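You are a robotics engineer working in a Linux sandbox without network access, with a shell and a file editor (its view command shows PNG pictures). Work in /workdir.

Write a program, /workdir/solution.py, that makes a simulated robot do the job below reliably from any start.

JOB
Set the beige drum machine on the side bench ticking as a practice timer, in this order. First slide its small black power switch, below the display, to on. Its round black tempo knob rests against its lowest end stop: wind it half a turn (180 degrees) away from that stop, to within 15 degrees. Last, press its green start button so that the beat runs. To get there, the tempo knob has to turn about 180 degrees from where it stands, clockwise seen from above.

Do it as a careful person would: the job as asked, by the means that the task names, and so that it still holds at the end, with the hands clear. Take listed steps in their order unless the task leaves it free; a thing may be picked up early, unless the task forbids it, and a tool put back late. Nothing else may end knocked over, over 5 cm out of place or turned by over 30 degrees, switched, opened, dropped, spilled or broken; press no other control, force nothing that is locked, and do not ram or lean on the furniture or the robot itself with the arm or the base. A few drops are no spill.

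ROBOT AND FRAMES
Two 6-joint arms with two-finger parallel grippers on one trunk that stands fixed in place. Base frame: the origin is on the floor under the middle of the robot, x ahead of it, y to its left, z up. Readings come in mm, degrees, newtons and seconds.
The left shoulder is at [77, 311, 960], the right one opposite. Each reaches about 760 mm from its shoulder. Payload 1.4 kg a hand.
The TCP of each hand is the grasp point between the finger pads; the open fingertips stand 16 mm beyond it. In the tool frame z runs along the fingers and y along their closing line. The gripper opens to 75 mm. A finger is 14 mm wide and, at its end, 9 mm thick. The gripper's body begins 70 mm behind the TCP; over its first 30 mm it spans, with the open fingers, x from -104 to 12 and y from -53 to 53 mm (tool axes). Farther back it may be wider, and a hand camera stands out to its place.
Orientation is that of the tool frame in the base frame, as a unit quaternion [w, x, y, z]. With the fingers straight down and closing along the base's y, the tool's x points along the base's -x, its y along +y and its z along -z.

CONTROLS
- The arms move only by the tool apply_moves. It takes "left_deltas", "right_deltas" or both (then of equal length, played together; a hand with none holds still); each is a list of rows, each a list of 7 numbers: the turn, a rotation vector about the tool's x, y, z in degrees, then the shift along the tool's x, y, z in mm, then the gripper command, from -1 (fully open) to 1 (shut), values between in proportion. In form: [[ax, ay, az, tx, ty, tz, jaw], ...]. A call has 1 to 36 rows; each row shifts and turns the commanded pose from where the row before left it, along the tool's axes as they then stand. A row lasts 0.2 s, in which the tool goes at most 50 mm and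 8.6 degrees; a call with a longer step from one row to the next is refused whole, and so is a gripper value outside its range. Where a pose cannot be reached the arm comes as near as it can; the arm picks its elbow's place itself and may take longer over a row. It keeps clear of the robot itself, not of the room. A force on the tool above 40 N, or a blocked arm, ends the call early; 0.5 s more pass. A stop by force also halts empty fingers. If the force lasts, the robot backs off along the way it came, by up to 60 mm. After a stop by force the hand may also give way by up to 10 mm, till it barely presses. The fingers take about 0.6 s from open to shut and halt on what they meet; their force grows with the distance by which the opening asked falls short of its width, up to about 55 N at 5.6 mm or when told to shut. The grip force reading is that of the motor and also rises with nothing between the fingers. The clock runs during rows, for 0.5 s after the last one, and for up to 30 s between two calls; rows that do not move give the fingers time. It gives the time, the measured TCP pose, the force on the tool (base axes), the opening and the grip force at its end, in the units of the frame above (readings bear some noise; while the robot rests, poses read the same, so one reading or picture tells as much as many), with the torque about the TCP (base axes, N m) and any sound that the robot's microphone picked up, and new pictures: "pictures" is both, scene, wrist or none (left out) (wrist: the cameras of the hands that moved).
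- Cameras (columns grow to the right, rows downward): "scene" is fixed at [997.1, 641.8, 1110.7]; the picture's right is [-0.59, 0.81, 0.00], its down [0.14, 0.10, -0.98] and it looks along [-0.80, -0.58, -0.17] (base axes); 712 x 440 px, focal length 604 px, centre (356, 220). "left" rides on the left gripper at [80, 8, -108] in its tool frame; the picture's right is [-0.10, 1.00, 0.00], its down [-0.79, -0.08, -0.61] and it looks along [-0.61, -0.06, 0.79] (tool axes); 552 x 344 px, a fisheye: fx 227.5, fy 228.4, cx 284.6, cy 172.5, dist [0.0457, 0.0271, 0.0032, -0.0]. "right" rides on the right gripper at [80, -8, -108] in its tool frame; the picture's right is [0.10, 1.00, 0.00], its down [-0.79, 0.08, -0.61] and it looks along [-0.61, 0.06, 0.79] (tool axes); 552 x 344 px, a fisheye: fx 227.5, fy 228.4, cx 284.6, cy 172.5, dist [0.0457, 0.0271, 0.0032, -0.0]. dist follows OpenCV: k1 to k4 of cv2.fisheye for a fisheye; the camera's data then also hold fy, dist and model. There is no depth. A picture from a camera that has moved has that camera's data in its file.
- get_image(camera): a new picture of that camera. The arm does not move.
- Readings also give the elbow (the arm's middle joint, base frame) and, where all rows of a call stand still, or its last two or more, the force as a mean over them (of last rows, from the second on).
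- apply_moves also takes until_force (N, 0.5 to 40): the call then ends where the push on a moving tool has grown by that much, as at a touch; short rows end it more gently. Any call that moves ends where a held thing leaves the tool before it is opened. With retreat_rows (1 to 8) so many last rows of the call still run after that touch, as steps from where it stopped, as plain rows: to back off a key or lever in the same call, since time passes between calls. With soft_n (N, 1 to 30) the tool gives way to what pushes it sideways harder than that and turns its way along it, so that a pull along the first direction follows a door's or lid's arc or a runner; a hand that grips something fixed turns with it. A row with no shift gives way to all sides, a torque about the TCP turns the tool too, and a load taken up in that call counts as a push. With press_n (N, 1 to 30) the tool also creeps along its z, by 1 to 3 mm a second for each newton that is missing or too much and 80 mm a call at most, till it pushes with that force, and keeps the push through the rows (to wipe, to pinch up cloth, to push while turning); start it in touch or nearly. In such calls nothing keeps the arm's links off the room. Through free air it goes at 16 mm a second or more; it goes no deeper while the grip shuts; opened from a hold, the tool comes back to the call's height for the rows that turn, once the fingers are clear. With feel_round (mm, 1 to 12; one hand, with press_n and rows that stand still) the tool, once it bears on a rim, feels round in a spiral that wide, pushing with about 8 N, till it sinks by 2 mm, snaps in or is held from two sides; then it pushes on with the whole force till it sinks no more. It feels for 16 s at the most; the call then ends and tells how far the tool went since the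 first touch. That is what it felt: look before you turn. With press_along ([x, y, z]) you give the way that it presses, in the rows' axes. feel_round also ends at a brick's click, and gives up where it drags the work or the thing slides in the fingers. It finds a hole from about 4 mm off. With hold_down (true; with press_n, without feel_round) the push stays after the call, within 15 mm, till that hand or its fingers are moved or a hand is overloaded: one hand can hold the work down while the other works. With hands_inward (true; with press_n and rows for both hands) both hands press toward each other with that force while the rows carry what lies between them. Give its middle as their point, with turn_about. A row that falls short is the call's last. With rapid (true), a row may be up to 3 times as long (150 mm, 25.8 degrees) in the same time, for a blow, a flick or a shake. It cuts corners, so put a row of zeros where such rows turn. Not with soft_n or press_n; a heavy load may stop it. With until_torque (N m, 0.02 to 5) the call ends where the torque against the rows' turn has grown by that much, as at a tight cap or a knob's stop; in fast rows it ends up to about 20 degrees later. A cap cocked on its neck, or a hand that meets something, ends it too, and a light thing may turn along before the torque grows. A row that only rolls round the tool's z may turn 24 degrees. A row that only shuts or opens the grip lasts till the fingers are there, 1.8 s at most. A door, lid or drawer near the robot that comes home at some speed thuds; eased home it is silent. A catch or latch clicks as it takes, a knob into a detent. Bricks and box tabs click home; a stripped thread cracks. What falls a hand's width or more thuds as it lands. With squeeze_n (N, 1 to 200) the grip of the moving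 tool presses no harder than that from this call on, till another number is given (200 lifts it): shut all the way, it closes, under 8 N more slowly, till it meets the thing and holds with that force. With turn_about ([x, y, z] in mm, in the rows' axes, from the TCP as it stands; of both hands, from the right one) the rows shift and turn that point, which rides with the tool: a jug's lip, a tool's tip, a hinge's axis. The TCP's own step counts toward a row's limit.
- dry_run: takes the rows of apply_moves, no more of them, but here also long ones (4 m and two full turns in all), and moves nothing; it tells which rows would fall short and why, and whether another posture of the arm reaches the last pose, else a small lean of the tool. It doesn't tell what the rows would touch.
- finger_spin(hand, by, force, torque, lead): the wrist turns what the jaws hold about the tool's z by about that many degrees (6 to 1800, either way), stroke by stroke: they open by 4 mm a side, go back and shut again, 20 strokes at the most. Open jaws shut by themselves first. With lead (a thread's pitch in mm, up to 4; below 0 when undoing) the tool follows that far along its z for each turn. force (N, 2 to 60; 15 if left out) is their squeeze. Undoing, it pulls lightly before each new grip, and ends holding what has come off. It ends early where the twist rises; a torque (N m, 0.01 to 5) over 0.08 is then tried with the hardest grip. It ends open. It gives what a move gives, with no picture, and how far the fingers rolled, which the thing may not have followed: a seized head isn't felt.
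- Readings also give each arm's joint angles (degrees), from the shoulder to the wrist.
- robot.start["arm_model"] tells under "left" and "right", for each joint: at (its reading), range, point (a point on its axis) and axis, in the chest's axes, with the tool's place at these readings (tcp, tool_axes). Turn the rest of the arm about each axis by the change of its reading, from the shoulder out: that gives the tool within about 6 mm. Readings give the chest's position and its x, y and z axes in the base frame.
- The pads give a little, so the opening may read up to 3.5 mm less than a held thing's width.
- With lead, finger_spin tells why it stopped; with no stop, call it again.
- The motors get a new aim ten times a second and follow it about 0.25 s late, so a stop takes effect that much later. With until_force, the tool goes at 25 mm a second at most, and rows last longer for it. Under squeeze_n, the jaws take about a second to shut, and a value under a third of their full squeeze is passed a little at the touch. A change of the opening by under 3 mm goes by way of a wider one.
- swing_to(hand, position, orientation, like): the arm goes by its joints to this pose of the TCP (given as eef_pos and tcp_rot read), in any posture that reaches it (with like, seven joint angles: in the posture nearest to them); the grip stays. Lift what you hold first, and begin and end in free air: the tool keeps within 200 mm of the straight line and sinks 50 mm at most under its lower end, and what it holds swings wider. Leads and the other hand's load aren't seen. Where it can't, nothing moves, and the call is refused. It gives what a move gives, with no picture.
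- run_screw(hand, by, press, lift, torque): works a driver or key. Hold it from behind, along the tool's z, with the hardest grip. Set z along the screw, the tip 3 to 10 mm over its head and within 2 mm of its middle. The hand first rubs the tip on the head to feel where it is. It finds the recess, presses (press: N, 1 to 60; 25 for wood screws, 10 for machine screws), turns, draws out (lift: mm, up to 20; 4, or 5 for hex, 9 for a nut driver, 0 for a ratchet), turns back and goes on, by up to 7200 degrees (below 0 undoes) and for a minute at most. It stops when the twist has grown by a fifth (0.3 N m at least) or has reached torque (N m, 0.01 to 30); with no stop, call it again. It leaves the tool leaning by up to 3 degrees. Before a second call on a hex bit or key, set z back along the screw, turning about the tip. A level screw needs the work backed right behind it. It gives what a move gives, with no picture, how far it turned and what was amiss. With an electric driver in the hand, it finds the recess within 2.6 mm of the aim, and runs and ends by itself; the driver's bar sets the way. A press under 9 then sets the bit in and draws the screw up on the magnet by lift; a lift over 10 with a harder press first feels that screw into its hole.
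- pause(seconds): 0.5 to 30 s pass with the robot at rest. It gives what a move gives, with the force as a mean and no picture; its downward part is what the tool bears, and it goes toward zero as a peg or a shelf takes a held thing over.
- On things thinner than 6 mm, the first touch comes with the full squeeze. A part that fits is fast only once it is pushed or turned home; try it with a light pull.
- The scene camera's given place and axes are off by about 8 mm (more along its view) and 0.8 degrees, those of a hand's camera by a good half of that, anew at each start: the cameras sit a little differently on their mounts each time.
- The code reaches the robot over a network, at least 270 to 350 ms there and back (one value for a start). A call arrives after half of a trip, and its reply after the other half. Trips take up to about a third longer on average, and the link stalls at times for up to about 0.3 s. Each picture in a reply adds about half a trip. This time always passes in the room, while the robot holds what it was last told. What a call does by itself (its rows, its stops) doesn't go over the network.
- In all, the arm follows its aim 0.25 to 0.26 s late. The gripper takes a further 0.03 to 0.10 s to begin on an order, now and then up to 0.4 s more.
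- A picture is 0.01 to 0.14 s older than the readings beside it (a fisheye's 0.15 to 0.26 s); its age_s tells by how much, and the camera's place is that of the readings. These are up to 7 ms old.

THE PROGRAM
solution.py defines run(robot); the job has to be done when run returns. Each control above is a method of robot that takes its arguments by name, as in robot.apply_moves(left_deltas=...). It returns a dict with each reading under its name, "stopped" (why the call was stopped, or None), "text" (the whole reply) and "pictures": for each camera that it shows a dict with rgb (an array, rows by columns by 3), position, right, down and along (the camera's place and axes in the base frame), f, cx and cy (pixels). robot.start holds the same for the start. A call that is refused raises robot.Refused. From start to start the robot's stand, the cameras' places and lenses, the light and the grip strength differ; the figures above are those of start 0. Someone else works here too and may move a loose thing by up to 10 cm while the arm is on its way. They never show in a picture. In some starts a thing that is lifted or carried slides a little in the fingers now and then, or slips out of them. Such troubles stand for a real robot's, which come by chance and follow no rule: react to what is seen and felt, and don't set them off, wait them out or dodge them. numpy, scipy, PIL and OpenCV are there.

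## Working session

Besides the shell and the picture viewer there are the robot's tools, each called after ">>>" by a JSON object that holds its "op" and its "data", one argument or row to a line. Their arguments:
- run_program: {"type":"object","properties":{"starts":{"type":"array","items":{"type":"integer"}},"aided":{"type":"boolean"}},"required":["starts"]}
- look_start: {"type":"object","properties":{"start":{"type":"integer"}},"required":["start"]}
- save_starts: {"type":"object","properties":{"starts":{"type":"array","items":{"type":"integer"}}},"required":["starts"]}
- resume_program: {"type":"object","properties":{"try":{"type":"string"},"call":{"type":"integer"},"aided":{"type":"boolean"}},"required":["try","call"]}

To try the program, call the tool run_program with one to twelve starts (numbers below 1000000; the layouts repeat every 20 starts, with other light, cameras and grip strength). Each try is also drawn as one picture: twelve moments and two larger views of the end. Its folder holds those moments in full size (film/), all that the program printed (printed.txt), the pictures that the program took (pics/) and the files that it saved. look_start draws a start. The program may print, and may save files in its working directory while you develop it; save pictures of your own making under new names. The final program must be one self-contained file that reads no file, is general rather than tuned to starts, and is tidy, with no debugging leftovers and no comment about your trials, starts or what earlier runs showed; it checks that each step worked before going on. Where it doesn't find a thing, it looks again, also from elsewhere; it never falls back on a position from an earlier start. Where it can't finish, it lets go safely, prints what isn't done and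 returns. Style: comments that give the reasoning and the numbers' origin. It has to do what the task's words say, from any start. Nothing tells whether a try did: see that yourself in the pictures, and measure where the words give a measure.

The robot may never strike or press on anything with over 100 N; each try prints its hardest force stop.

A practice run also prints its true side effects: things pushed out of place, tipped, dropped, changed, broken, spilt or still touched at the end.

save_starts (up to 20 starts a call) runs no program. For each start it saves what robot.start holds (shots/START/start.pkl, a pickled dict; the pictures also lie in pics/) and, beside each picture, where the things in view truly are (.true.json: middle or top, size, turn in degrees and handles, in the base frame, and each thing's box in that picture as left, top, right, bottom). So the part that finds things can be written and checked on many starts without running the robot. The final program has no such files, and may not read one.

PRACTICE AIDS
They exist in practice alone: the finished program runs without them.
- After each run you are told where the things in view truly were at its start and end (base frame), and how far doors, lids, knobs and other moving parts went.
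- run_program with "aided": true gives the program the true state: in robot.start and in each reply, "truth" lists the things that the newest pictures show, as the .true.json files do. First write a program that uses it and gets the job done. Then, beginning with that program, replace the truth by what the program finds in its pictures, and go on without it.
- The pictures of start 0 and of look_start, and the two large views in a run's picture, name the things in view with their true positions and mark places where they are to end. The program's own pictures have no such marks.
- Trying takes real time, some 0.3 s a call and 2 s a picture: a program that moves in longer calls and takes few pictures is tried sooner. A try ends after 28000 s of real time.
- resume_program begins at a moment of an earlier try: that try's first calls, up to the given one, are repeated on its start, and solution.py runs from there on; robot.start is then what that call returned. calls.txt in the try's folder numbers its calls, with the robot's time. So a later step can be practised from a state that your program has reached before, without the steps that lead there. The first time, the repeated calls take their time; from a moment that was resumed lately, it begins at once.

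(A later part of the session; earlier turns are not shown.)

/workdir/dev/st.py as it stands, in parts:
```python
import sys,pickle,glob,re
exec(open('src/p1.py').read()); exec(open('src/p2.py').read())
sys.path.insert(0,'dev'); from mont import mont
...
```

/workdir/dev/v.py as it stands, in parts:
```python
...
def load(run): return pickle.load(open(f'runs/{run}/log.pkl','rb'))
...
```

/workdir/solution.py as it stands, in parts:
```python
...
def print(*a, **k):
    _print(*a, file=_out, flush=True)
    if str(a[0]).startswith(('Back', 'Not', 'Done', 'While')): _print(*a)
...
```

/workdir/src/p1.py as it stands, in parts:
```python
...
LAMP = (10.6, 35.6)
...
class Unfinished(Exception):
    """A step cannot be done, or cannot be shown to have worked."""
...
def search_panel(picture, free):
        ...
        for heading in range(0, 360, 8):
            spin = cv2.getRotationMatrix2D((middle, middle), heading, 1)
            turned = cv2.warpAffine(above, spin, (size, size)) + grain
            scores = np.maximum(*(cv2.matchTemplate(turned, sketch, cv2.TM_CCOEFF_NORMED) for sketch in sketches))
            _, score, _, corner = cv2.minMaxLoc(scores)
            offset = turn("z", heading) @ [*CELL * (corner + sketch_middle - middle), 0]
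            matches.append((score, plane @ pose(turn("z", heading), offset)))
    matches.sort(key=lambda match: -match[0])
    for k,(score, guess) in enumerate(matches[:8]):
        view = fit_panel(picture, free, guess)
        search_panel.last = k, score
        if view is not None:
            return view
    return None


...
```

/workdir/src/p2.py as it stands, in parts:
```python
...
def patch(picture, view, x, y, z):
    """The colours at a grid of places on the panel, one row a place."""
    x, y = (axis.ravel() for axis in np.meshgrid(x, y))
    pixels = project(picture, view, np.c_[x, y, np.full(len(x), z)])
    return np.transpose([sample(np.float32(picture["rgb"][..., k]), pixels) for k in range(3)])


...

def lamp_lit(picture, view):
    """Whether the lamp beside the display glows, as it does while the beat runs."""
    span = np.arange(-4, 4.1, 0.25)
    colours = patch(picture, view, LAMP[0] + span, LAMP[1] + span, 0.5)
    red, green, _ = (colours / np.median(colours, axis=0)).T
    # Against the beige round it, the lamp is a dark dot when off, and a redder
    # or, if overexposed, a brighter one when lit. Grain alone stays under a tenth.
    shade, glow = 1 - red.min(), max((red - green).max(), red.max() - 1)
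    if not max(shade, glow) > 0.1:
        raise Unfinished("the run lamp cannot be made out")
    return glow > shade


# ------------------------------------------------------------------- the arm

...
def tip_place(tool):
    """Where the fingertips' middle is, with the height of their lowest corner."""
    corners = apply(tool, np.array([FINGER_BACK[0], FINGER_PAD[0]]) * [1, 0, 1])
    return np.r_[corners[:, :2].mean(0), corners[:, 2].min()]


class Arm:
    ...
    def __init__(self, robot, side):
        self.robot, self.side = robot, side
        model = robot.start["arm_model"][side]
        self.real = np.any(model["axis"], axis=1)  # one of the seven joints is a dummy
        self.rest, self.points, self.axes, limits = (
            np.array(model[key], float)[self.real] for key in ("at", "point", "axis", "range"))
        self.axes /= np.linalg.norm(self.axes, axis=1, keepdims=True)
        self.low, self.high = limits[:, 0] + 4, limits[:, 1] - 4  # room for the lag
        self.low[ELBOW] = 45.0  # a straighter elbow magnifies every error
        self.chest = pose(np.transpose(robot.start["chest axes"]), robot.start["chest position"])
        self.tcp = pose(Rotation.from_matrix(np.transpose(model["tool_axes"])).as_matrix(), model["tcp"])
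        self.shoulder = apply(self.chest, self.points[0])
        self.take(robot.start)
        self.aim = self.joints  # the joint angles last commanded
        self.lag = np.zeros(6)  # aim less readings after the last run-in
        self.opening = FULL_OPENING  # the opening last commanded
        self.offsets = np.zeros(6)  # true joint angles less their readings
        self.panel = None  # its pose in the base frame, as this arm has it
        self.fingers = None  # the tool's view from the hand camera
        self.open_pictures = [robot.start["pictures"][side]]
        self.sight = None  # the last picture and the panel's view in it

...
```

View /workdir/pics/m1.png

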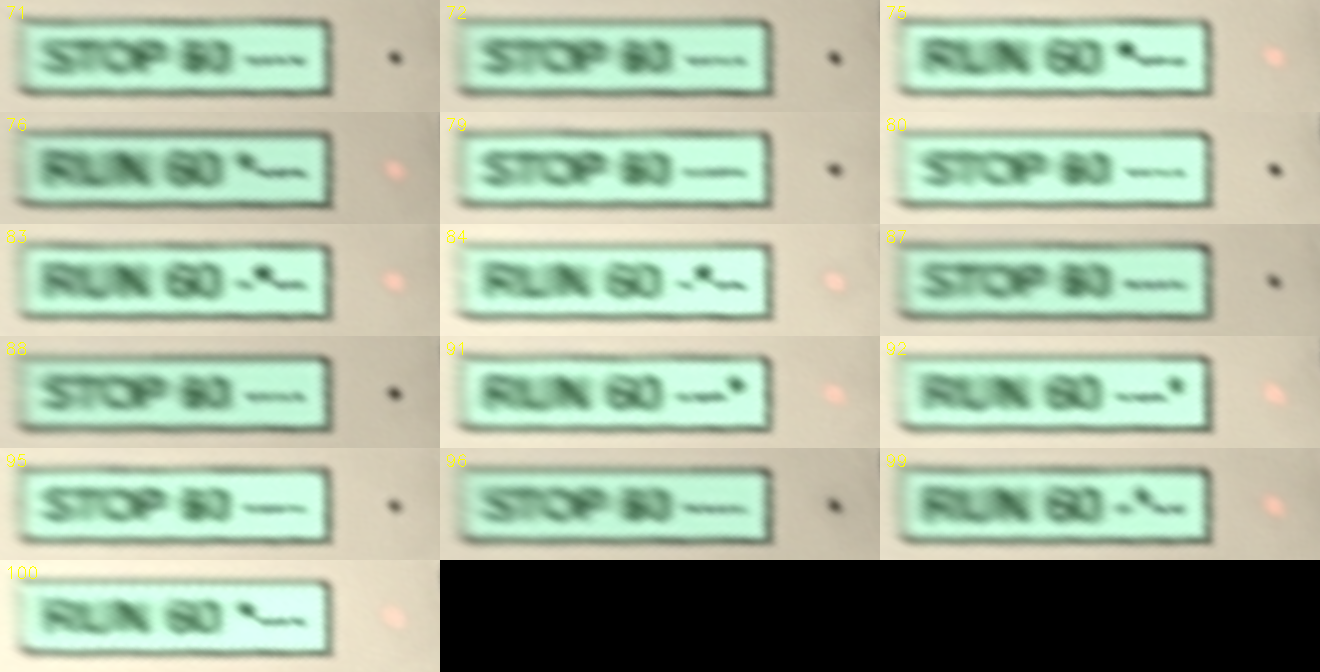

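```bash
cd /workdir && python - <<'E'
s=open('src/p2.py').read()
a=s.index('def lamp_lit'); b=s.index('# ------------------------------------------------------------------- the arm')
s=s[:a]+'''def lamp_lit(picture, view):
    """Whether the lamp beside the display glows, as it does while the beat runs."""
    span = np.arange(-4, 4.1, 0.25)
    red = patch(picture, view, LAMP[0] + span, LAMP[1] + span, 0.5)[:, 0]
    if not np.isfinite(red).all():
        raise Unfinished("the run lamp is out of view")
    # Off, it is a dot with at most two thirds of the red of the beige round it.
    # Lit, it may be as pale as the beige, so the test is that the dot has gone.
    return red.min() > 0.78 * np.median(red)


'''+s[b:]
open('src/p2.py','w').write(s)
E
cat > dev/final.py <<'E'
import re
s=open('src/p1.py').read()+open('src/p2.py').read()
s=''.join(l for l in s.splitlines(True) if not re.match(r'\s*\w+\.last = ',l))
s=s.replace("for k,(score, guess) in enumerate(matches[:8]):","for _, guess in matches[:8]:")
open('solution.py','w').write(s)
E
python dev/final.py && python -m pyflakes solution.py 2>&1 | head; grep -n "\.last" solution.py; awk 'length>120' solution.py; python - <<'E'
import pickle,glob
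exec(open('/workdir/solution.py').read())
v=[]
for f in sorted(glob.glob('/workdir/runs/0[12][0125679]_*/log.pkl')):
    for e in pickle.load(open(f,'rb')):
        if 'view' in e:
            tip=tip_place(e['tool'])
            if np.hypot(tip[0]-80,tip[1]-36)<14 and 18<tip[2]<35:
                span=np.arange(-4,4.1,.25); red=patch(e['reply']['pictures'][e['side']],e['view'],LAMP[0]+span,LAMP[1]+span,.5)[:,0]
                v.append(red.min()/np.median(red))
print(np.histogram(v,np.arange(.1,1.01,.05)))
E
```

```text
python3.13: No module named pyflakes
(array([ 0,  2,  0,  2,  4, 10, 13, 13,  8, 16, 32,  2,  0,  0,  0, 29, 57,
        2]), array([0.1 , 0.15, 0.2 , 0.25, 0.3 , 0.35, 0.4 , 0.45, 0.5 , 0.55, 0.6 ,
       0.65, 0.7 , 0.75, 0.8 , 0.85, 0.9 , 0.95, 1.  ]))
```

```bash
cd /workdir && python - <<'E'
import pickle,glob
exec(open('/workdir/solution.py').read())
v=[]
for f in sorted(glob.glob('/workdir/runs/0[12][01256789]_*/log.pkl')):
    for e in pickle.load(open(f,'rb')):
        if 'view' in e:
            tip=tip_place(e['tool'])
            if np.hypot(tip[0]-80,tip[1]-36)<14 and 18<tip[2]<35:
                span=np.arange(-5,5.1,.25); red=patch(e['reply']['pictures'][e['side']],e['view'],LAMP[0]+span,LAMP[1]+span,.5)[:,0]
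                r=np.hypot(*np.meshgrid(span,span)).ravel()
                k=red.argmin() if red.min()/np.median(red)<.78 else red.argmax()
                v.append((red.min()/np.median(red),*[red[r<a].mean()/red[r>4].mean() for a in (2,2.5,3)],span[k%41],span[k//41]))
v=np.array(v); d=v[:,0]<.78
np.set_printoptions(precision=3,suppress=True)
print(d.sum(),(~d).sum()); print('dark',v[d].min(0),v[d].max(0),v[d].mean(0)); print('lit',v[~d].min(0),v[~d].max(0),v[~d].mean(0))
E
```

```text
104 88
dark [ 0.188  0.572  0.691  0.774 -0.75  -0.75 ] [0.647 0.78  0.825 0.864 0.75  0.5  ] [ 0.505  0.717  0.783  0.834 -0.031  0.029]
lit [ 0.902  1.103  1.093  1.08  -0.75  -0.5  ] [0.965 1.523 1.442 1.367 0.5   0.75 ] [ 0.936  1.329  1.276  1.228 -0.182  0.108]
```

```bash
cd /workdir && python - <<'E'
s=open('src/p2.py').read()
a=s.index('def lamp_lit'); b=s.index('# ------------------------------------------------------------------- the arm')
s=s[:a]+'''def lamp_lit(picture, view):
    """Whether the lamp beside the display glows, as it does while the beat runs."""
    span = np.arange(-5, 5.1, 0.25)
    radius = np.hypot(*np.meshgrid(span, span)).ravel()
    red = patch(picture, view, LAMP[0] + span, LAMP[1] + span, 0.5)[:, 0]
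    if not np.isfinite(red).all():
        raise Unfinished("the run lamp is out of view")
    # Off, its dark dot takes a fifth of the red from a disc that also holds
    # its blur. Lit, it is at least as red as the beige round it.
    return red[radius < 2.5].mean() > 0.93 * red[radius > 4].mean()


'''+s[b:]
open('src/p2.py','w').write(s)
E
python dev/final.py; sed -n '/^# -* the arm/,$p' solution.py | sed -n '1,40p;88,420p'
```

```text
# ------------------------------------------------------------------- the arm

SHOULDER, ELBOW = 1, 2  # the joints that lift the arm
# The TCP lies 44 mm off the roll axis and 250 mm below the wrist. Leaning out
# by that ratio sets the wrist right over the fingertips, so the hand can turn
# on the spot while the heavy joints rest.
LEAN = 10.0
CAMERA = np.array([80.0, 0.0, -108.0])  # in tool axes: as the hand leans out, it nears the panel
FINGERS_DOWN = np.diag([-1.0, 1.0, -1.0])
# Friction lets the tip rest anywhere within about 2.5 mm sideways and 8 mm in
# height of its aim, by the way each joint last turned. So a fine move always
# ends with the same run, from this offset (outward from the shoulder, to the
# left, up), which spans that slack: the lag then repeats within a millimetre.
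RUN_IN = np.array([-7.0, 4.0, 16.0])
# Hand straight ahead of its own shoulder, at the height at which it starts.
PARKED = np.array([0.0, 5.0, 90.0, 85.0, 90.0, 0.0])
# Other places to look from at that height: inward, farther ahead, outward.
LOOKOUTS = np.array([[35.0, 5, 90, 85, 90, 0], [20, 20, 70, 75, 90, 0], [-25, 5, 90, 85, 90, 0]])


def tip_place(tool):
    """Where the fingertips' middle is, with the height of their lowest corner."""
    corners = apply(tool, np.array([FINGER_BACK[0], FINGER_PAD[0]]) * [1, 0, 1])
    return np.r_[corners[:, :2].mean(0), corners[:, 2].min()]


class Arm:
    """One arm, steered by its camera toward places in the panel's frame."""

    def __init__(self, robot, side):
        self.robot, self.side = robot, side
        model = robot.start["arm_model"][side]
        self.real = np.any(model["axis"], axis=1)  # one of the seven joints is a dummy
        self.rest, self.points, self.axes, limits = (
            np.array(model[key], float)[self.real] for key in ("at", "point", "axis", "range"))
        self.axes /= np.linalg.norm(self.axes, axis=1, keepdims=True)
        self.low, self.high = limits[:, 0] + 4, limits[:, 1] - 4  # room for the lag
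        self.low[ELBOW] = 45.0  # a straighter elbow magnifies every error
        self.chest = pose(np.transpose(robot.start["chest axes"]), robot.start["chest position"])
        self.tcp = pose(Rotation.from_matrix(np.transpose(model["tool_axes"])).as_matrix(), model["tcp"])
        return next(heading for heading in headings if (turn("z", -heading) @ point)[0] < 45)

    def solve(self, point, heading, start):
        """Joint angles that set the tip there; the hand leans farther out where the reach needs it."""
        wanted = turn("z", heading) @ turn("y", -LEAN) @ FINGERS_DOWN

        def misfit(joints):
            tool = self.tool(joints)
            return np.r_[tip_place(tool) - point, rotvec(wanted.T @ tool[:3, :3]) * [1, 0.04, 1]]

        start = np.clip(start, self.low + 0.1, self.high - 0.1)
        joints = least_squares(misfit, start, bounds=(self.low, self.high)).x
        tool = self.tool(joints)
        if np.linalg.norm(tip_place(tool) - point) > 1 or apply(tool, CAMERA)[2] < 25:
            raise Unfinished(f"the {self.side} arm cannot reach there")
        return joints

    def shifted(self, joints, shift):
        """Joint angles that carry the tool from these by a shift, without turning it."""
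        wanted = inv(pose(np.eye(3), shift) @ self.tool(joints))
        return least_squares(lambda angles: pose_gap(wanted @ self.tool(angles)), joints).x

    def dipped(self, height):
        """Joint angles that aim the tip at a height by the shoulder alone.

        Against a thing below, this winds the shoulder up like a spring and
        pushes nearly straight down; a straight aim would make the tip skid.
        """
        degree = np.eye(6)[SHOULDER]
        rate = tip_place(self.tool(self.joints + degree))[2] - self.tip()[2]
        return self.joints + degree * (height - self.tip()[2]) / rate

    def route(self, point, heading):
        """Joint goals along a straight way of the tip, 15 degrees of heading apart."""
        start, facing, goals = self.tip(), self.heading(), [self.joints]
        swing = wrap(heading - facing)
        for share in np.linspace(0, 1, int(abs(swing) / 15) + 2)[1:]:
            goals.append(self.solve(start + share * (point - start), facing + share * swing, goals[-1]))
        return goals[1:]

    def move(self, legs=(), pictures="wrist", **options):
        """Go through legs of (joint goal, mm a row), then rest till all is still."""
        poses = [self.forward(self.aim)]
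        for goal, pace in legs:
            last, self.aim = self.aim, goal + self.lag
            path = [self.forward(joints) for joints in np.linspace(last, self.aim, 9)]
            turns, shifts = np.linalg.norm(steps_between(path).reshape(-1, 2, 3), axis=2).max(0)
            # A row may turn 8.6 degrees; slow legs turn more slowly too.
            rows = 8 * max(shifts / pace, turns / min(pace, 7))
            poses += [self.forward(joints) for joints in np.linspace(last, self.aim, int(rows) + 2)[1:]]
        # The arm trails by 0.25 s and a picture is up to 0.26 s old.
        poses += [poses[-1]] * 3
        jaw = float(1 - 2 * self.opening / FULL_OPENING)
        rows = [step + [jaw] for step in steps_between(poses).tolist()]
        while rows:
            batch, rows = rows[:36], rows[36:]
            try:
                self.take(self.robot.apply_moves(
                    **{self.side + "_deltas": batch}, pictures="none" if rows else pictures, **options))
                trouble = self.reply["stopped"] or ("out of reach" in self.reply["text"] and "out of reach")
            except self.robot.Refused as refusal:
                trouble = refusal
            if trouble:
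                self.aim, self.lag = self.joints, np.zeros(6)
                raise Unfinished(f"the {self.side} arm did not finish a move: {trouble}")

    def grip(self, opening, **options):
        self.opening = opening
        self.move(**options)

    def see(self):
        """Place the panel, and so the tip on it, from the last reply's picture."""
        picture = self.reply["pictures"][self.side]
        if self.opening == FULL_OPENING:
            self.open_pictures.append(picture)
            fingers = fit_fingers(self.open_pictures, inv(camera_pose(picture)) @ self.forward(self.joints))
            self.fingers = self.fingers if fingers is None else fingers
        if self.fingers is None:
            raise Unfinished(f"the {self.side} camera does not make out its fingers")
        free = free_pixels(picture, self.fingers, self.width)
        # From low down the raised parts hide more than the sketch shows, so a true fit scores less.
        least = 0.6 if apply(self.tool(), CAMERA)[2] > 60 else 0.45
        view = fit_panel(picture, free, self.fingers @ inv(self.tool()), least)
        view = search_panel(picture, free) if view is None else view
        if view is None:
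            raise Unfinished(f"the {self.side} camera lost the drum machine")
        self.sight = picture, view
        self.panel = self.forward(self.joints + self.offsets) @ inv(self.fingers) @ view

    def go(self, point, heading, pace=6.0, trust=1.0):
        """Set the tip on a point by way of the run-in, and see where it got to."""
        run_in = turn("z", self.bearing(point)) @ RUN_IN
        goals = self.route(point + run_in, heading)
        goal = self.solve(point, heading, goals[-1])
        # The repeated corner is a row of rest, so that it is not cut.
        goals[-1:] = [self.shifted(goal, run_in)] * 2
        self.move([(corner, pace) for corner in goals] + [(goal, 4.0)])
        self.lag = self.lag + trust * (self.aim - self.joints - self.lag)
        self.see()

    def settle(self, point, heading, aside, height):
        """Correct by sight till the tip is that near to a point, sideways and in height."""
        for _ in range(10):
            miss = self.tip() - point
            if np.hypot(*miss[:2]) > 15:
                raise Unfinished("the drum machine is no longer under the hand")
            if np.hypot(*miss[:2]) <= aside and abs(miss[2]) <= height and abs(wrap(self.heading() - heading)) < 4:
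                return
            # Part of each miss is chance; learning all of it would swing to and fro.
            self.go(point, heading, trust=0.6)
        raise Unfinished(f"the {self.side} hand does not settle on its place")

    def hover(self, point, heading, opening):
        """Come from anywhere to 25 mm over the panel at a point: twice the knob's height."""
        self.rise(55)
        # Before it has seen the panel itself, an arm may be 40 mm off. It
        # stays back a little, so that the fingers do not hide the panel.
        if self.tip()[2] > 130:
            self.go(np.r_[point[:2], 115] + turn("z", heading) @ [-45, 0, 0], heading, 20)
        # Someone may move the machine meanwhile: follow it at a safe height.
        for _ in range(4):
            self.go(np.r_[point[:2], 55], heading, 15)
            if np.hypot(*(self.tip() - point)[:2]) < 15:
                break
        self.grip(opening, pictures="none")
        self.settle(np.r_[point[:2], 25], heading, 4, 4)

    def rise(self, height):
        """Draw the hand back along its fingers till the tip is that high."""
        tool = self.tool()
        short = height - tip_place(tool)[2]
        if short > 10:
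            self.move([(self.shifted(self.joints, short * tool[:3, 2] / tool[2, 2]), 10)], pictures="none")

    def let_go(self):
        """Open by 8 mm a side from what is held: no farther, with other controls near."""
        if self.opening == 0 and self.width > 4:
            self.grip(min(self.width + 16, FULL_OPENING), pictures="none")

    def park(self):
        """Let go, rise clear of the controls and go home."""
        if np.abs(self.joints - PARKED).max() < 4:
            return
        self.let_go()
        if self.panel is not None:
            self.rise(70)
        self.opening = FULL_OPENING
        self.move([(PARKED, 30)], pictures="none")

    def learn_offsets(self, point, headings):
        """Fit the joints' offsets to what the camera sees at these headings.

        They reach 6 degrees, which would swing the tip 5 mm off its spot
        during a stroke and drag the machine along. Gives the sights taken.
        """
        sights, stands = [], []
        for heading in headings:
            self.settle(point, heading, 8, 8)
            sights.append(self.sight)
            stands.append((self.joints, self.tool()))

        def misfit(x):
            base = inv(self.panel @ nudge(x[6:]))
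            gaps = np.array([pose_gap(inv(tool) @ base @ self.forward(joints + x[:6])) for joints, tool in stands])
            # The camera is good to 0.25 degrees and 0.5 mm; offsets are some 3 degrees.
            return np.r_[gaps[:, :3].ravel() / 0.25, gaps[:, 3:].ravel() / 0.5, x[:6] / 3]

        self.offsets = least_squares(misfit, np.r_[self.offsets, np.zeros(6)]).x[:6]
        self.panel = self.forward(self.joints + self.offsets) @ inv(stands[-1][1])
        return sights


# ------------------------------------------------------------------- the job

WIND = 180.0  # clockwise from the knob's stop
# A third of the 15 degrees allowed; the pointer reads true within about 4.
WIND_TOLERANCE = 5.0
# The hand turns up to half of this to each side: farther round, the fingers
# hide much of the panel from the camera.
LONGEST_STROKE = 66.0
# Enough for switch and knob, which move with a few newtons, and gentle to both.
SQUEEZE = 14.0


def switched_on(sight):
    return switch_slide(*sight) > SWITCH_TRAVEL - 1.5 and display_lit(*sight)


class Job:
    """Each step first reads its control, so a step that broke off can be begun again."""

    def __init__(self, robot):
        self.robot = robot
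        self.arms = [Arm(robot, side) for side in ("left", "right")]
        self.working = None  # the arm that is at the machine
        self.stop_angle = None  # the pointer's direction at the knob's stop

    def pictures(self):
        """Ever new pictures of the bench: from where the cameras are, then from elsewhere."""
        for camera in ("right", "left", "scene"):
            yield self.robot.get_image(camera=camera)["pictures"][camera]
        for arm in self.arms:
            self.withdraw()
            for lookout in LOOKOUTS:
                arm.move([(lookout, 30)])
                yield arm.reply["pictures"][arm.side]

    def locate(self):
        """The panel's pose in the base frame, laid level."""
        for picture in self.pictures():
            view = search_panel(picture, free_pixels(picture))
            if view is not None:
                panel = camera_pose(picture) @ view
                return pose(turn("z", np.degrees(np.arctan2(panel[1, 0], panel[0, 0]))), panel[:3, 3])
        raise Unfinished("the drum machine was not found")

    def arm_for(self, control):
        """The arm whose shoulder is nearest to a control, with the other out of its way."""
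        panel = self.locate() if self.working is None else self.working.panel
        place = apply(panel, [*control[:2], 0])
        arm, other = sorted(self.arms, key=lambda arm: np.linalg.norm((arm.shoulder - place)[:2]))
        other.park()
        arm.panel, self.working = panel, arm
        return arm

    def withdraw(self):
        """Take both hands home; the machine is looked for anew after that."""
        self.working = None
        for arm in self.arms:
            for _ in range(2):  # a move that was stopped is worth one more go
                try:
                    arm.park()
                except Unfinished as why:
                    print("While withdrawing:", why)

    def wound(self, sight):
        """How far the knob stands from its stop; the 90 degrees it cannot reach are split evenly."""
        return (self.stop_angle - pointer_angle(*sight) + 45) % 360 - 45

    def switch_on(self):
        """Shut the fingers over ON: one of them sweeps the nub there, the other ends the push."""
        arm = self.arm_for(SWITCH)
        # A millimetre past ON, to reach the switch's end; and just off the
        # panel, as fingers that rest on it drag the light machine along.
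        point = np.array([SWITCH[0] + SWITCH_TRAVEL + 1, SWITCH[1] + 1, 1.6])
        heading = 90 if abs(wrap(arm.bearing(point) - 90)) < 90 else -90
        arm.hover(point, heading, 46)  # leaves 6 mm between finger and nub at OFF
        for _ in range(3):
            if switched_on(arm.sight):
                return
            arm.settle(point + [0, 0, 9], heading, 3, 4)
            arm.settle(point, heading, 2, 1.2)
            arm.grip(0, pictures="none", squeeze_n=SQUEEZE)
            arm.let_go()
            arm.go(point + [0, 0, 25], heading)
            arm.grip(46)
            arm.see()
        raise Unfinished("the switch does not stay on")

    def wind_knob(self):
        """Turn the knob in strokes, reading its pointer after each."""
        arm = self.arm_for(KNOB)
        # Holds the knob's upper 7 mm and stays above the start button beside it.
        point = np.array([*POINTER[:2], 5.0])
        above = point + [0, 0, 45]  # from lower down, the thin pointer fades into the knob's sheen
        middle = arm.best_heading(point)
        arm.hover(point, middle, 2 * KNOB[2] + 16)
        sights = arm.learn_offsets(above, middle + np.array([0, -30, 30]))
        if self.stop_angle is None:
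            angles = np.array([pointer_angle(*sight) for sight in sights])
            self.stop_angle = angles[0] + np.median(wrap(angles - angles[0]))
        for _ in range(7):
            rest = WIND - self.wound(arm.sight)
            if abs(rest) <= WIND_TOLERANCE:
                return
            stroke = rest / np.ceil(abs(rest) / LONGEST_STROKE)
            arm.settle(point + [0, 0, 18], middle + stroke / 2, 4, 4)
            arm.settle(point, middle + stroke / 2, 2, 1.8)
            arm.grip(0, squeeze_n=SQUEEZE)
            if abs(arm.width - 2 * KNOB[2]) > 3.5:  # what the pads give
                raise Unfinished("the fingers did not close on the knob")
            arm.see()
            arm.move([(goal, 5) for goal in arm.route(arm.tip(), arm.heading() - stroke)], pictures="none")
            arm.let_go()
            arm.go(above, middle)
        raise Unfinished("the knob does not follow the fingers")

    def start_beat(self):
        """Press the button with the shut fingers; each press toggles the beat, so the lamp decides."""
        arm = self.arm_for(BUTTON)
        point = np.array([*BUTTON[:2], BUTTON[3]])
        heading = arm.best_heading(point)
        # The leaning fingers touch with their near corner, 5.5 mm behind the tip's middle.
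        point += turn("z", heading) @ [4.5, 0, 0]
        arm.hover(point, heading, 0)
        for _ in range(5):
            if lamp_lit(*arm.sight):
                return
            arm.settle(point + [0, 0, 7], heading, 2, 2)
            # The soft arm gives 0.3 to 0.4 N a millimetre, so 20 mm is twice
            # the button's 3 N. At 22 mm a second the contact neither
            # chatters, as it does when slow, nor is it struck hard.
            down, up = arm.dipped(point[2] - 20), arm.dipped(point[2] + 30)
            arm.move([(down, 4.5)], pictures="none")
            arm.move([(up, 8)], pictures="none")
            arm.go(point + [0, 0, 23], heading)
        raise Unfinished("the beat does not start")

    def attempt(self, step):
        """Whether a step worked, in up to four goes with a fresh look before each new one."""
        for _ in range(4):
            try:
                step()
                return True
            except Unfinished as why:
                print("Backing off:", why)
                self.withdraw()
        return False


def run(robot):
    job = Job(robot)
    steps = {"slide the power switch to on": job.switch_on,
             "wind the tempo knob half a turn": job.wind_knob,
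             "start the beat": job.start_beat}
    left = list(steps)
    while left and job.attempt(steps[left[0]]):
        left.pop(0)
    job.withdraw()
    print("Not done: " + "; ".join(left) if left else "Done: switched on, knob wound half a turn, beat running.")
```

```bash
cd /workdir && ls && wc -l solution.py src/*.py && cat src/p1.py
```

```text
dev
pics
runs
shots
solution.py
src
start0
  804 solution.py
   51 src/dbg.py
  335 src/p1.py
  474 src/p2.py
 1664 total
"""Switch the drum machine on, wind its tempo knob half a turn, start the beat.

The controls are smaller than the error of the arms' readings, so every move
is steered by a hand camera: it sees the panel and its own fingers at once,
which gives the fingertips' place on the panel without the readings.
Lengths are in mm and angles in degrees; a pose is a 4 x 4 matrix.
"""
import cv2
import numpy as np
from scipy.ndimage import gaussian_filter1d, map_coordinates
from scipy.optimize import least_squares
from scipy.spatial.transform import Rotation

# The machine's shape, measured from pictures. Panel frame: the origin is the
# middle of the top face, x runs to the player's right, y away from the player
# and z up. Boxes are (x, y, half width, half depth, height), round parts
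# (x, y, radius, height).
PADS = [(x, -36.0, 18.8, 17.9, 3.0) for x in (-69.0, -23.0, 23.0, 69.0)]
DISPLAY = (-44.8, 35.8, 38.9, 9.5, 0.2)
SWITCH = (-78.0, 4.0, 4.35, 3.3, 5.0)  # at OFF
SWITCH_TRAVEL = 11.0  # along +x to ON
KNOB = (42.0, 35.6, 8.5, 12.3)
POINTER = (42.0, 36.0, 1.5, 7.0, 13.2)  # its pivot, inner and outer radius, height
BUTTON = (80.0, 33.9, 7.85, 2.3)
LAMP = (10.6, 35.6)
FACE = (99.0, 64.3)  # half width between the wooden cheeks, half depth

# A finger's outline as its camera sees it, measured from pictures, in tool
# axes with y counted outward from the pad; both lines start at the tip.
FINGER_BACK = np.array([[5.5, 2.6, 16.0], [5.3, 7.5, -11.0], [5.6, 24.6, -53.0]])
FINGER_PAD = np.array([[-5.6, 0.3, 16.0], [-11.0, -0.65, 6.8], [-57.0, 2.8, -40.1]])
FINGER_END = np.array([5.0, 1.3, 16.0])
FULL_OPENING = 75.0


class Unfinished(Exception):
    """A step cannot be done, or cannot be shown to have worked."""


# ---------------------------------------------------------------- geometry

inv = np.linalg.inv


def pose(rotation, position):
    matrix = np.eye(4)
    matrix[:3, :3], matrix[:3, 3] = rotation, position
    return matrix


def turn(axis, degrees):
    return Rotation.from_euler(axis, degrees, degrees=True).as_matrix()


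def nudge(x):
    """The pose of a rotation vector x[:3] and a shift x[3:6]."""
    return pose(Rotation.from_rotvec(x[:3], degrees=True).as_matrix(), x[3:6])


def rotvec(rotation):
    return Rotation.from_matrix(rotation).as_rotvec(degrees=True)


def pose_gap(matrix):
    """A pose as a rotation vector and a shift: the reverse of nudge."""
    return np.r_[rotvec(matrix[:3, :3]), matrix[:3, 3]]


def steps_between(poses):
    """Each pose's turn and shift to the next, in its own axes."""
    return np.array([pose_gap(inv(a) @ b) for a, b in zip(poses, poses[1:])])


def apply(matrix, points):
    return np.asarray(points) @ matrix[:3, :3].T + matrix[:3, 3]


def wrap(degrees):
    return (degrees + 180.0) % 360.0 - 180.0


def camera_pose(picture):
    axes = np.array([picture["right"], picture["down"], picture["along"]]).T
    return pose(Rotation.from_matrix(axes).as_matrix(), picture["position"])


def project(picture, view, points):
    """Pixels of points; view is the pose of their frame in the camera's."""
    p = apply(view, points)
    radius = np.hypot(p[..., 0], p[..., 1]) + 1e-9
    angle = np.arctan2(radius, p[..., 2])
    if picture.get("model") == "fisheye":
        spread = angle * np.polyval([*picture["dist"][::-1], 1.0], angle**2)
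    else:
        spread = np.tan(np.minimum(angle, 1.5))  # behind the lens: far outside
    focal = [picture["f"], picture.get("fy", picture["f"])]
    return p[..., :2] * (spread / radius)[..., None] * focal + [picture["cx"], picture["cy"]]


def sample(image, pixels, outside=np.nan):
    return map_coordinates(image, [pixels[..., 1], pixels[..., 0]], order=1, cval=outside)


def brightness(picture):
    return picture["rgb"].astype(np.float32) @ np.float32([0.3, 0.5, 0.2])


# ------------------------------------------------- fitting outlines to edges
# An outline is (points, tangents, outward); every part is dark inside and
# brighter outward.


def outline_in_picture(picture, view, outline):
    """An outline's pixels and their unit normals toward the bright side."""
    points, tangents, outward = outline
    pixels = project(picture, view, points)
    along = project(picture, view, points + 0.5 * tangents) - pixels
    out = project(picture, view, points + 0.5 * outward) - pixels
    normals = along[:, ::-1] * [1, -1]
    normals *= np.sign((normals * out).sum(1, keepdims=True))
    return pixels, normals / (np.linalg.norm(normals, axis=1, keepdims=True) + 1e-9)


def find_edges(image, pixels, normals, reach):
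    """The dark-to-bright step within reach px of each pixel, and if it is clear."""
    steps = np.arange(-reach - 2, reach + 2.01, 0.25)
    line = pixels[:, None] + steps[:, None] * normals[:, None]
    across = (normals[:, ::-1] * [1, -1])[:, None]
    profile = np.mean([sample(image, line + k * across) for k in (-0.7, 0, 0.7)], axis=0)
    clear = np.isfinite(profile).all(1)
    profile = np.nan_to_num(profile)
    slope = gaussian_filter1d(profile, 2.4, axis=1, order=1, mode="nearest")
    # Of two like steps, the nearer one is the likelier.
    favoured = slope * np.exp(-0.5 * (steps / (1.2 * reach)) ** 2)
    row, k = np.arange(len(pixels)), favoured[:, 8:-8].argmax(1) + 8
    before, peak, after = slope[row, k - 1], slope[row, k], slope[row, k + 1]
    vertex = 0.5 * (before - after) / np.minimum(before - 2 * peak + after, -1e-9)
    offset = steps[k] + 0.25 * np.clip(vertex, -2, 2)
    # A true edge is half as bright again outside; shadows are softer than
    # that, and the fisheye's black rim is darker than any part.
    dark, bright = profile[row, k - 7], profile[row, k + 7]
    clear &= (bright > 1.45 * dark + 4) & (dark > 3)
    return pixels + offset[:, None] * normals, clear


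def fit_outline(picture, image, view, outline_at, reaches, turn_cost=0.0):
    """Refine a view; give it with the share of the outline that lies on edges."""
    first = view
    for reach in reaches:
        outline = outline_at(view)
        edges, clear = find_edges(image, *outline_in_picture(picture, view, outline), reach)
        if clear.sum() < 20:
            return view, 0.0
        normals = outline_in_picture(picture, view, outline)[1][clear]
        points, edges = outline[0][clear], edges[clear]

        def misfit(x):
            # x[6] is the blur's shift of all edges toward their dark side.
            moved = view @ nudge(x)
            gaps = ((project(picture, moved, points) - edges) * normals).sum(1) + x[6]
            return np.r_[gaps, turn_cost * rotvec(moved[:3, :3] @ first[:3, :3].T), 2 * x[6]]

        fit = least_squares(misfit, np.zeros(7), loss="cauchy", f_scale=reach / 6, max_nfev=15)
        view = view @ nudge(fit.x)
    return view, (np.abs(fit.fun[:-4]) < 0.7).sum() / len(clear)


# ---------------------------------------------------------------- the panel


def box_rim(x, y, half_x, half_y):
    """Points round a rectangle, 3 mm short of its corners, with their normals."""
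    for n, reach, half in (((1, 0), half_x, half_y), ((0, 1), half_y, half_x)):
        for side in (np.array(n), -np.array(n)):
            for s in np.linspace(3 - half, half - 3, int(half // 2)):
                yield (x, y) + reach * side + s * side[::-1], side


def round_rim(x, y, radius):
    for angle in np.radians(np.arange(0, 360, 18)):
        normal = np.array([np.cos(angle), np.sin(angle)])
        yield (x, y) + radius * normal, normal


def panel_edges():
    """Rows (x, y, normal x, normal y, foot, top) of the panel's fixed edges."""
    rows = [(*p, *n, 0, box[4]) for box in PADS for p, n in box_rim(*box[:4])]
    rows += [(*p, *n, 0, part[3]) for part in (KNOB, BUTTON) for p, n in round_rim(*part[:3])]
    # The face's own rim is rounded, so it shows a little below the top.
    rows += [(x, FACE[1], 0, -1, -0.6, -0.6) for x in np.linspace(-90, 90, 19)]
    rows += [(s * FACE[0], y, -s, 0, -0.9, -0.9) for s in (-1, 1) for y in np.linspace(-55, 55, 12)]
    return np.array(rows)


def panel_sketch(dark_boxes):
    """The panel from above at CELL mm a pixel: beige is 1, dark parts are 0."""
    x, y = np.meshgrid(np.arange(-107.5, 108), np.arange(-61.5, 62))
    light = np.abs(x) < FACE[0]
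    for box in dark_boxes:
        light &= (np.abs(x - box[0]) > box[2]) | (np.abs(y - box[1]) > box[3])
    for part in (KNOB, BUTTON):
        light &= np.hypot(x - part[0], y - part[1]) > part[2]
    return cv2.resize(np.float32(light), None, fx=1 / CELL, fy=1 / CELL, interpolation=cv2.INTER_AREA)


CELL = 4.0  # half the gap between two pads
PANEL_EDGES = panel_edges()
SKETCHES = panel_sketch(PADS + [DISPLAY, SWITCH]), panel_sketch(PADS)  # switched off, and with its display lit


def from_above(picture, free, view, shape):
    """The plane z = 0 of a view at CELL mm a pixel, and the part of it that is seen."""
    cells = np.dstack(np.meshgrid(range(shape[1]), range(shape[0]))) - (np.array(shape[::-1]) - 1) / 2
    pixels = project(picture, view, np.dstack([CELL * cells, np.zeros(shape)]))
    # Blur by about half a cell, or near things would be sampled as noise.
    blur = np.clip(picture["f"] / abs(inv(view)[2, 3]), 0.5, 3.0)
    soft = cv2.GaussianBlur(brightness(picture), (0, 0), blur)
    return sample(soft, pixels, 0.0), sample(free, pixels, 0.0) > 0.99


def detail(image, seen):
    """An image less its mean over about a pad's width; 0 where it is not seen."""
    weight = np.float32(seen)
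    mean = cv2.GaussianBlur(image * weight, (0, 0), 4) / (cv2.GaussianBlur(weight, (0, 0), 4) + 1e-6)
    return (image - mean) * weight


def fit_panel(picture, free, view, least=0.6):
    """Refine the panel's view on the free pixels; None if it is not the panel.

    Both its edges and its likeness to a sketch have to score the least:
    a fit that is one pad off scores a little under 0.6.
    """
    place, normal, foot, top = np.hsplit(PANEL_EDGES, [2, 4, 5])
    outward = np.c_[normal, np.zeros(len(normal))]

    def outline_at(view):
        # A raised part is outlined by its foot on the side that faces the
        # camera and by its top on the other.
        facing = ((inv(view)[:2, 3] - place) * normal).sum(1, keepdims=True) > 0
        points = np.c_[place, np.where(facing, foot, top)]
        seen = sample(free, project(picture, view, points), 0.0) > 0.99
        return points[seen], np.cross([0, 0, 1], outward[seen]), outward[seen]

    view, share = fit_outline(picture, brightness(picture), view, outline_at, (12, 8, 5, 3, 2, 2))
    above, seen = from_above(picture, free, view, SKETCHES[0].shape)
    # The panel lies level, and the readings are off by 6 degrees or so.
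    level = (camera_pose(picture) @ view)[2, 2] > np.cos(np.radians(15))
    fit_panel.last = share, seen.mean(), 0
    if not level or share < least or seen.mean() < 0.5:
        return None
    likeness = max(np.corrcoef(above[seen], sketch[seen])[0, 1] for sketch in SKETCHES)
    fit_panel.last = share, seen.mean(), likeness
    return view if likeness > least else None


def search_panel(picture, free):
    """The panel's view, wherever it lies level before the robot; or None."""
    camera, size = camera_pose(picture), 240  # a square of cells that holds both arms' reach
    middle = (size - 1) / 2
    sketches = [detail(sketch, np.ones(sketch.shape)) for sketch in SKETCHES]
    sketch_middle = (np.array(sketches[0].shape[::-1]) - 1) / 2
    # A faint grain keeps blank regions from matching by chance.
    grain = np.float32(np.random.default_rng(0).normal(0, 0.05, (size, size)))
    matches = []
    # A match bears some 5 % in scale and 5 degrees in heading.
    for z in camera[2, 3] - np.geomspace(60, 900, 34):
        if not 650 < z < 920:  # bench heights, below the shoulders
            continue
        plane = inv(camera) @ pose(np.eye(3), [500, 0, z])
        above, seen = from_above(picture, free, plane, (size, size))
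        above = detail(np.log(above + 10), seen)
        for heading in range(0, 360, 8):
            spin = cv2.getRotationMatrix2D((middle, middle), heading, 1)
            turned = cv2.warpAffine(above, spin, (size, size)) + grain
            scores = np.maximum(*(cv2.matchTemplate(turned, sketch, cv2.TM_CCOEFF_NORMED) for sketch in sketches))
            _, score, _, corner = cv2.minMaxLoc(scores)
            offset = turn("z", heading) @ [*CELL * (corner + sketch_middle - middle), 0]
            matches.append((score, plane @ pose(turn("z", heading), offset)))
    matches.sort(key=lambda match: -match[0])
    for k,(score, guess) in enumerate(matches[:8]):
        view = fit_panel(picture, free, guess)
        search_panel.last = k, score
        if view is not None:
            return view
    return None


# -------------------------------------------------------------- the fingers


def finger_outline():
    """The outline of both fully open fingers, in tool axes."""
    rows = []
    for line, counts, out in ((FINGER_BACK, (10, 12), 1), (FINGER_PAD, (5, 14), -1)):
        for a, b, count in zip(line, line[1:], counts):
            tangent = (b - a) / np.linalg.norm(b - a)
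            rows += [(a + s * (b - a), tangent, (0, out, 0)) for s in np.linspace(0.15, 0.9, count)]
    rows += [(FINGER_END, (0, 1, 0), (0, 0, 1))] * 2  # alone in fixing the length, so it counts twice
    rows = np.array(rows, float)
    rows[:, 0, 1] += FULL_OPENING / 2
    return tuple(np.concatenate([rows, rows * [1, -1, 1]]).swapaxes(0, 1))


def fit_fingers(pictures, nominal):
    """The tool's true view from its own camera, or None.

    The fingers stand still in these pictures while the room behind them
    changes, so the mean shows them alone. Red less blue sets the grey fingers
    off from the wood as well as from the panel.
    """
    warmth = [np.maximum(p["rgb"] @ np.float32([1, 0, -0.7]), 0) + 4 for p in pictures]
    image, picture, outline = np.mean(warmth, axis=0), pictures[-1], finger_outline()
    # The mount may be off by some 4 mm each way: try shifts of up to three times that.
    span = np.arange(-12, 12.1, 1.5)
    shifts = np.stack(np.meshgrid(span, span, span), -1).reshape(-1, 3)
    pixels = project(picture, nominal, outline[0] + shifts[:, None])
    step = 2 * outline_in_picture(picture, nominal, outline)[1]
    soft = cv2.GaussianBlur(np.log(image), (0, 0), 1.0)
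    contrast = sample(soft, pixels + step, 0.0) - sample(soft, pixels - step, 0.0)
    shift = shifts[np.clip(contrast, -0.1, 0.5).mean(1).argmax()]
    # The mount's turn is within half a degree, so a degree costs a pixel.
    view, share = fit_outline(picture, image, nominal @ pose(np.eye(3), shift), lambda _: outline, (4, 3, 2), 1.0)
    fit_fingers.last = share
    return view if share >= 0.4 else None


def free_pixels(picture, fingers=None, opening=FULL_OPENING):
    """1 where the room shows, 0 on the lens's black rim and within 3 px of a finger."""
    hidden = np.uint8(brightness(picture) < 3)
    if fingers is not None:
        corners = np.vstack([FINGER_BACK, FINGER_PAD[::-1]]) + [0, opening / 2, 0]
        for side in (1, -1):
            cv2.fillPoly(hidden, [np.int32(project(picture, fingers, corners * [1, side, 1]).round())], 1)
    return 1 - np.float32(cv2.dilate(hidden, np.ones((7, 7), np.uint8)))
```

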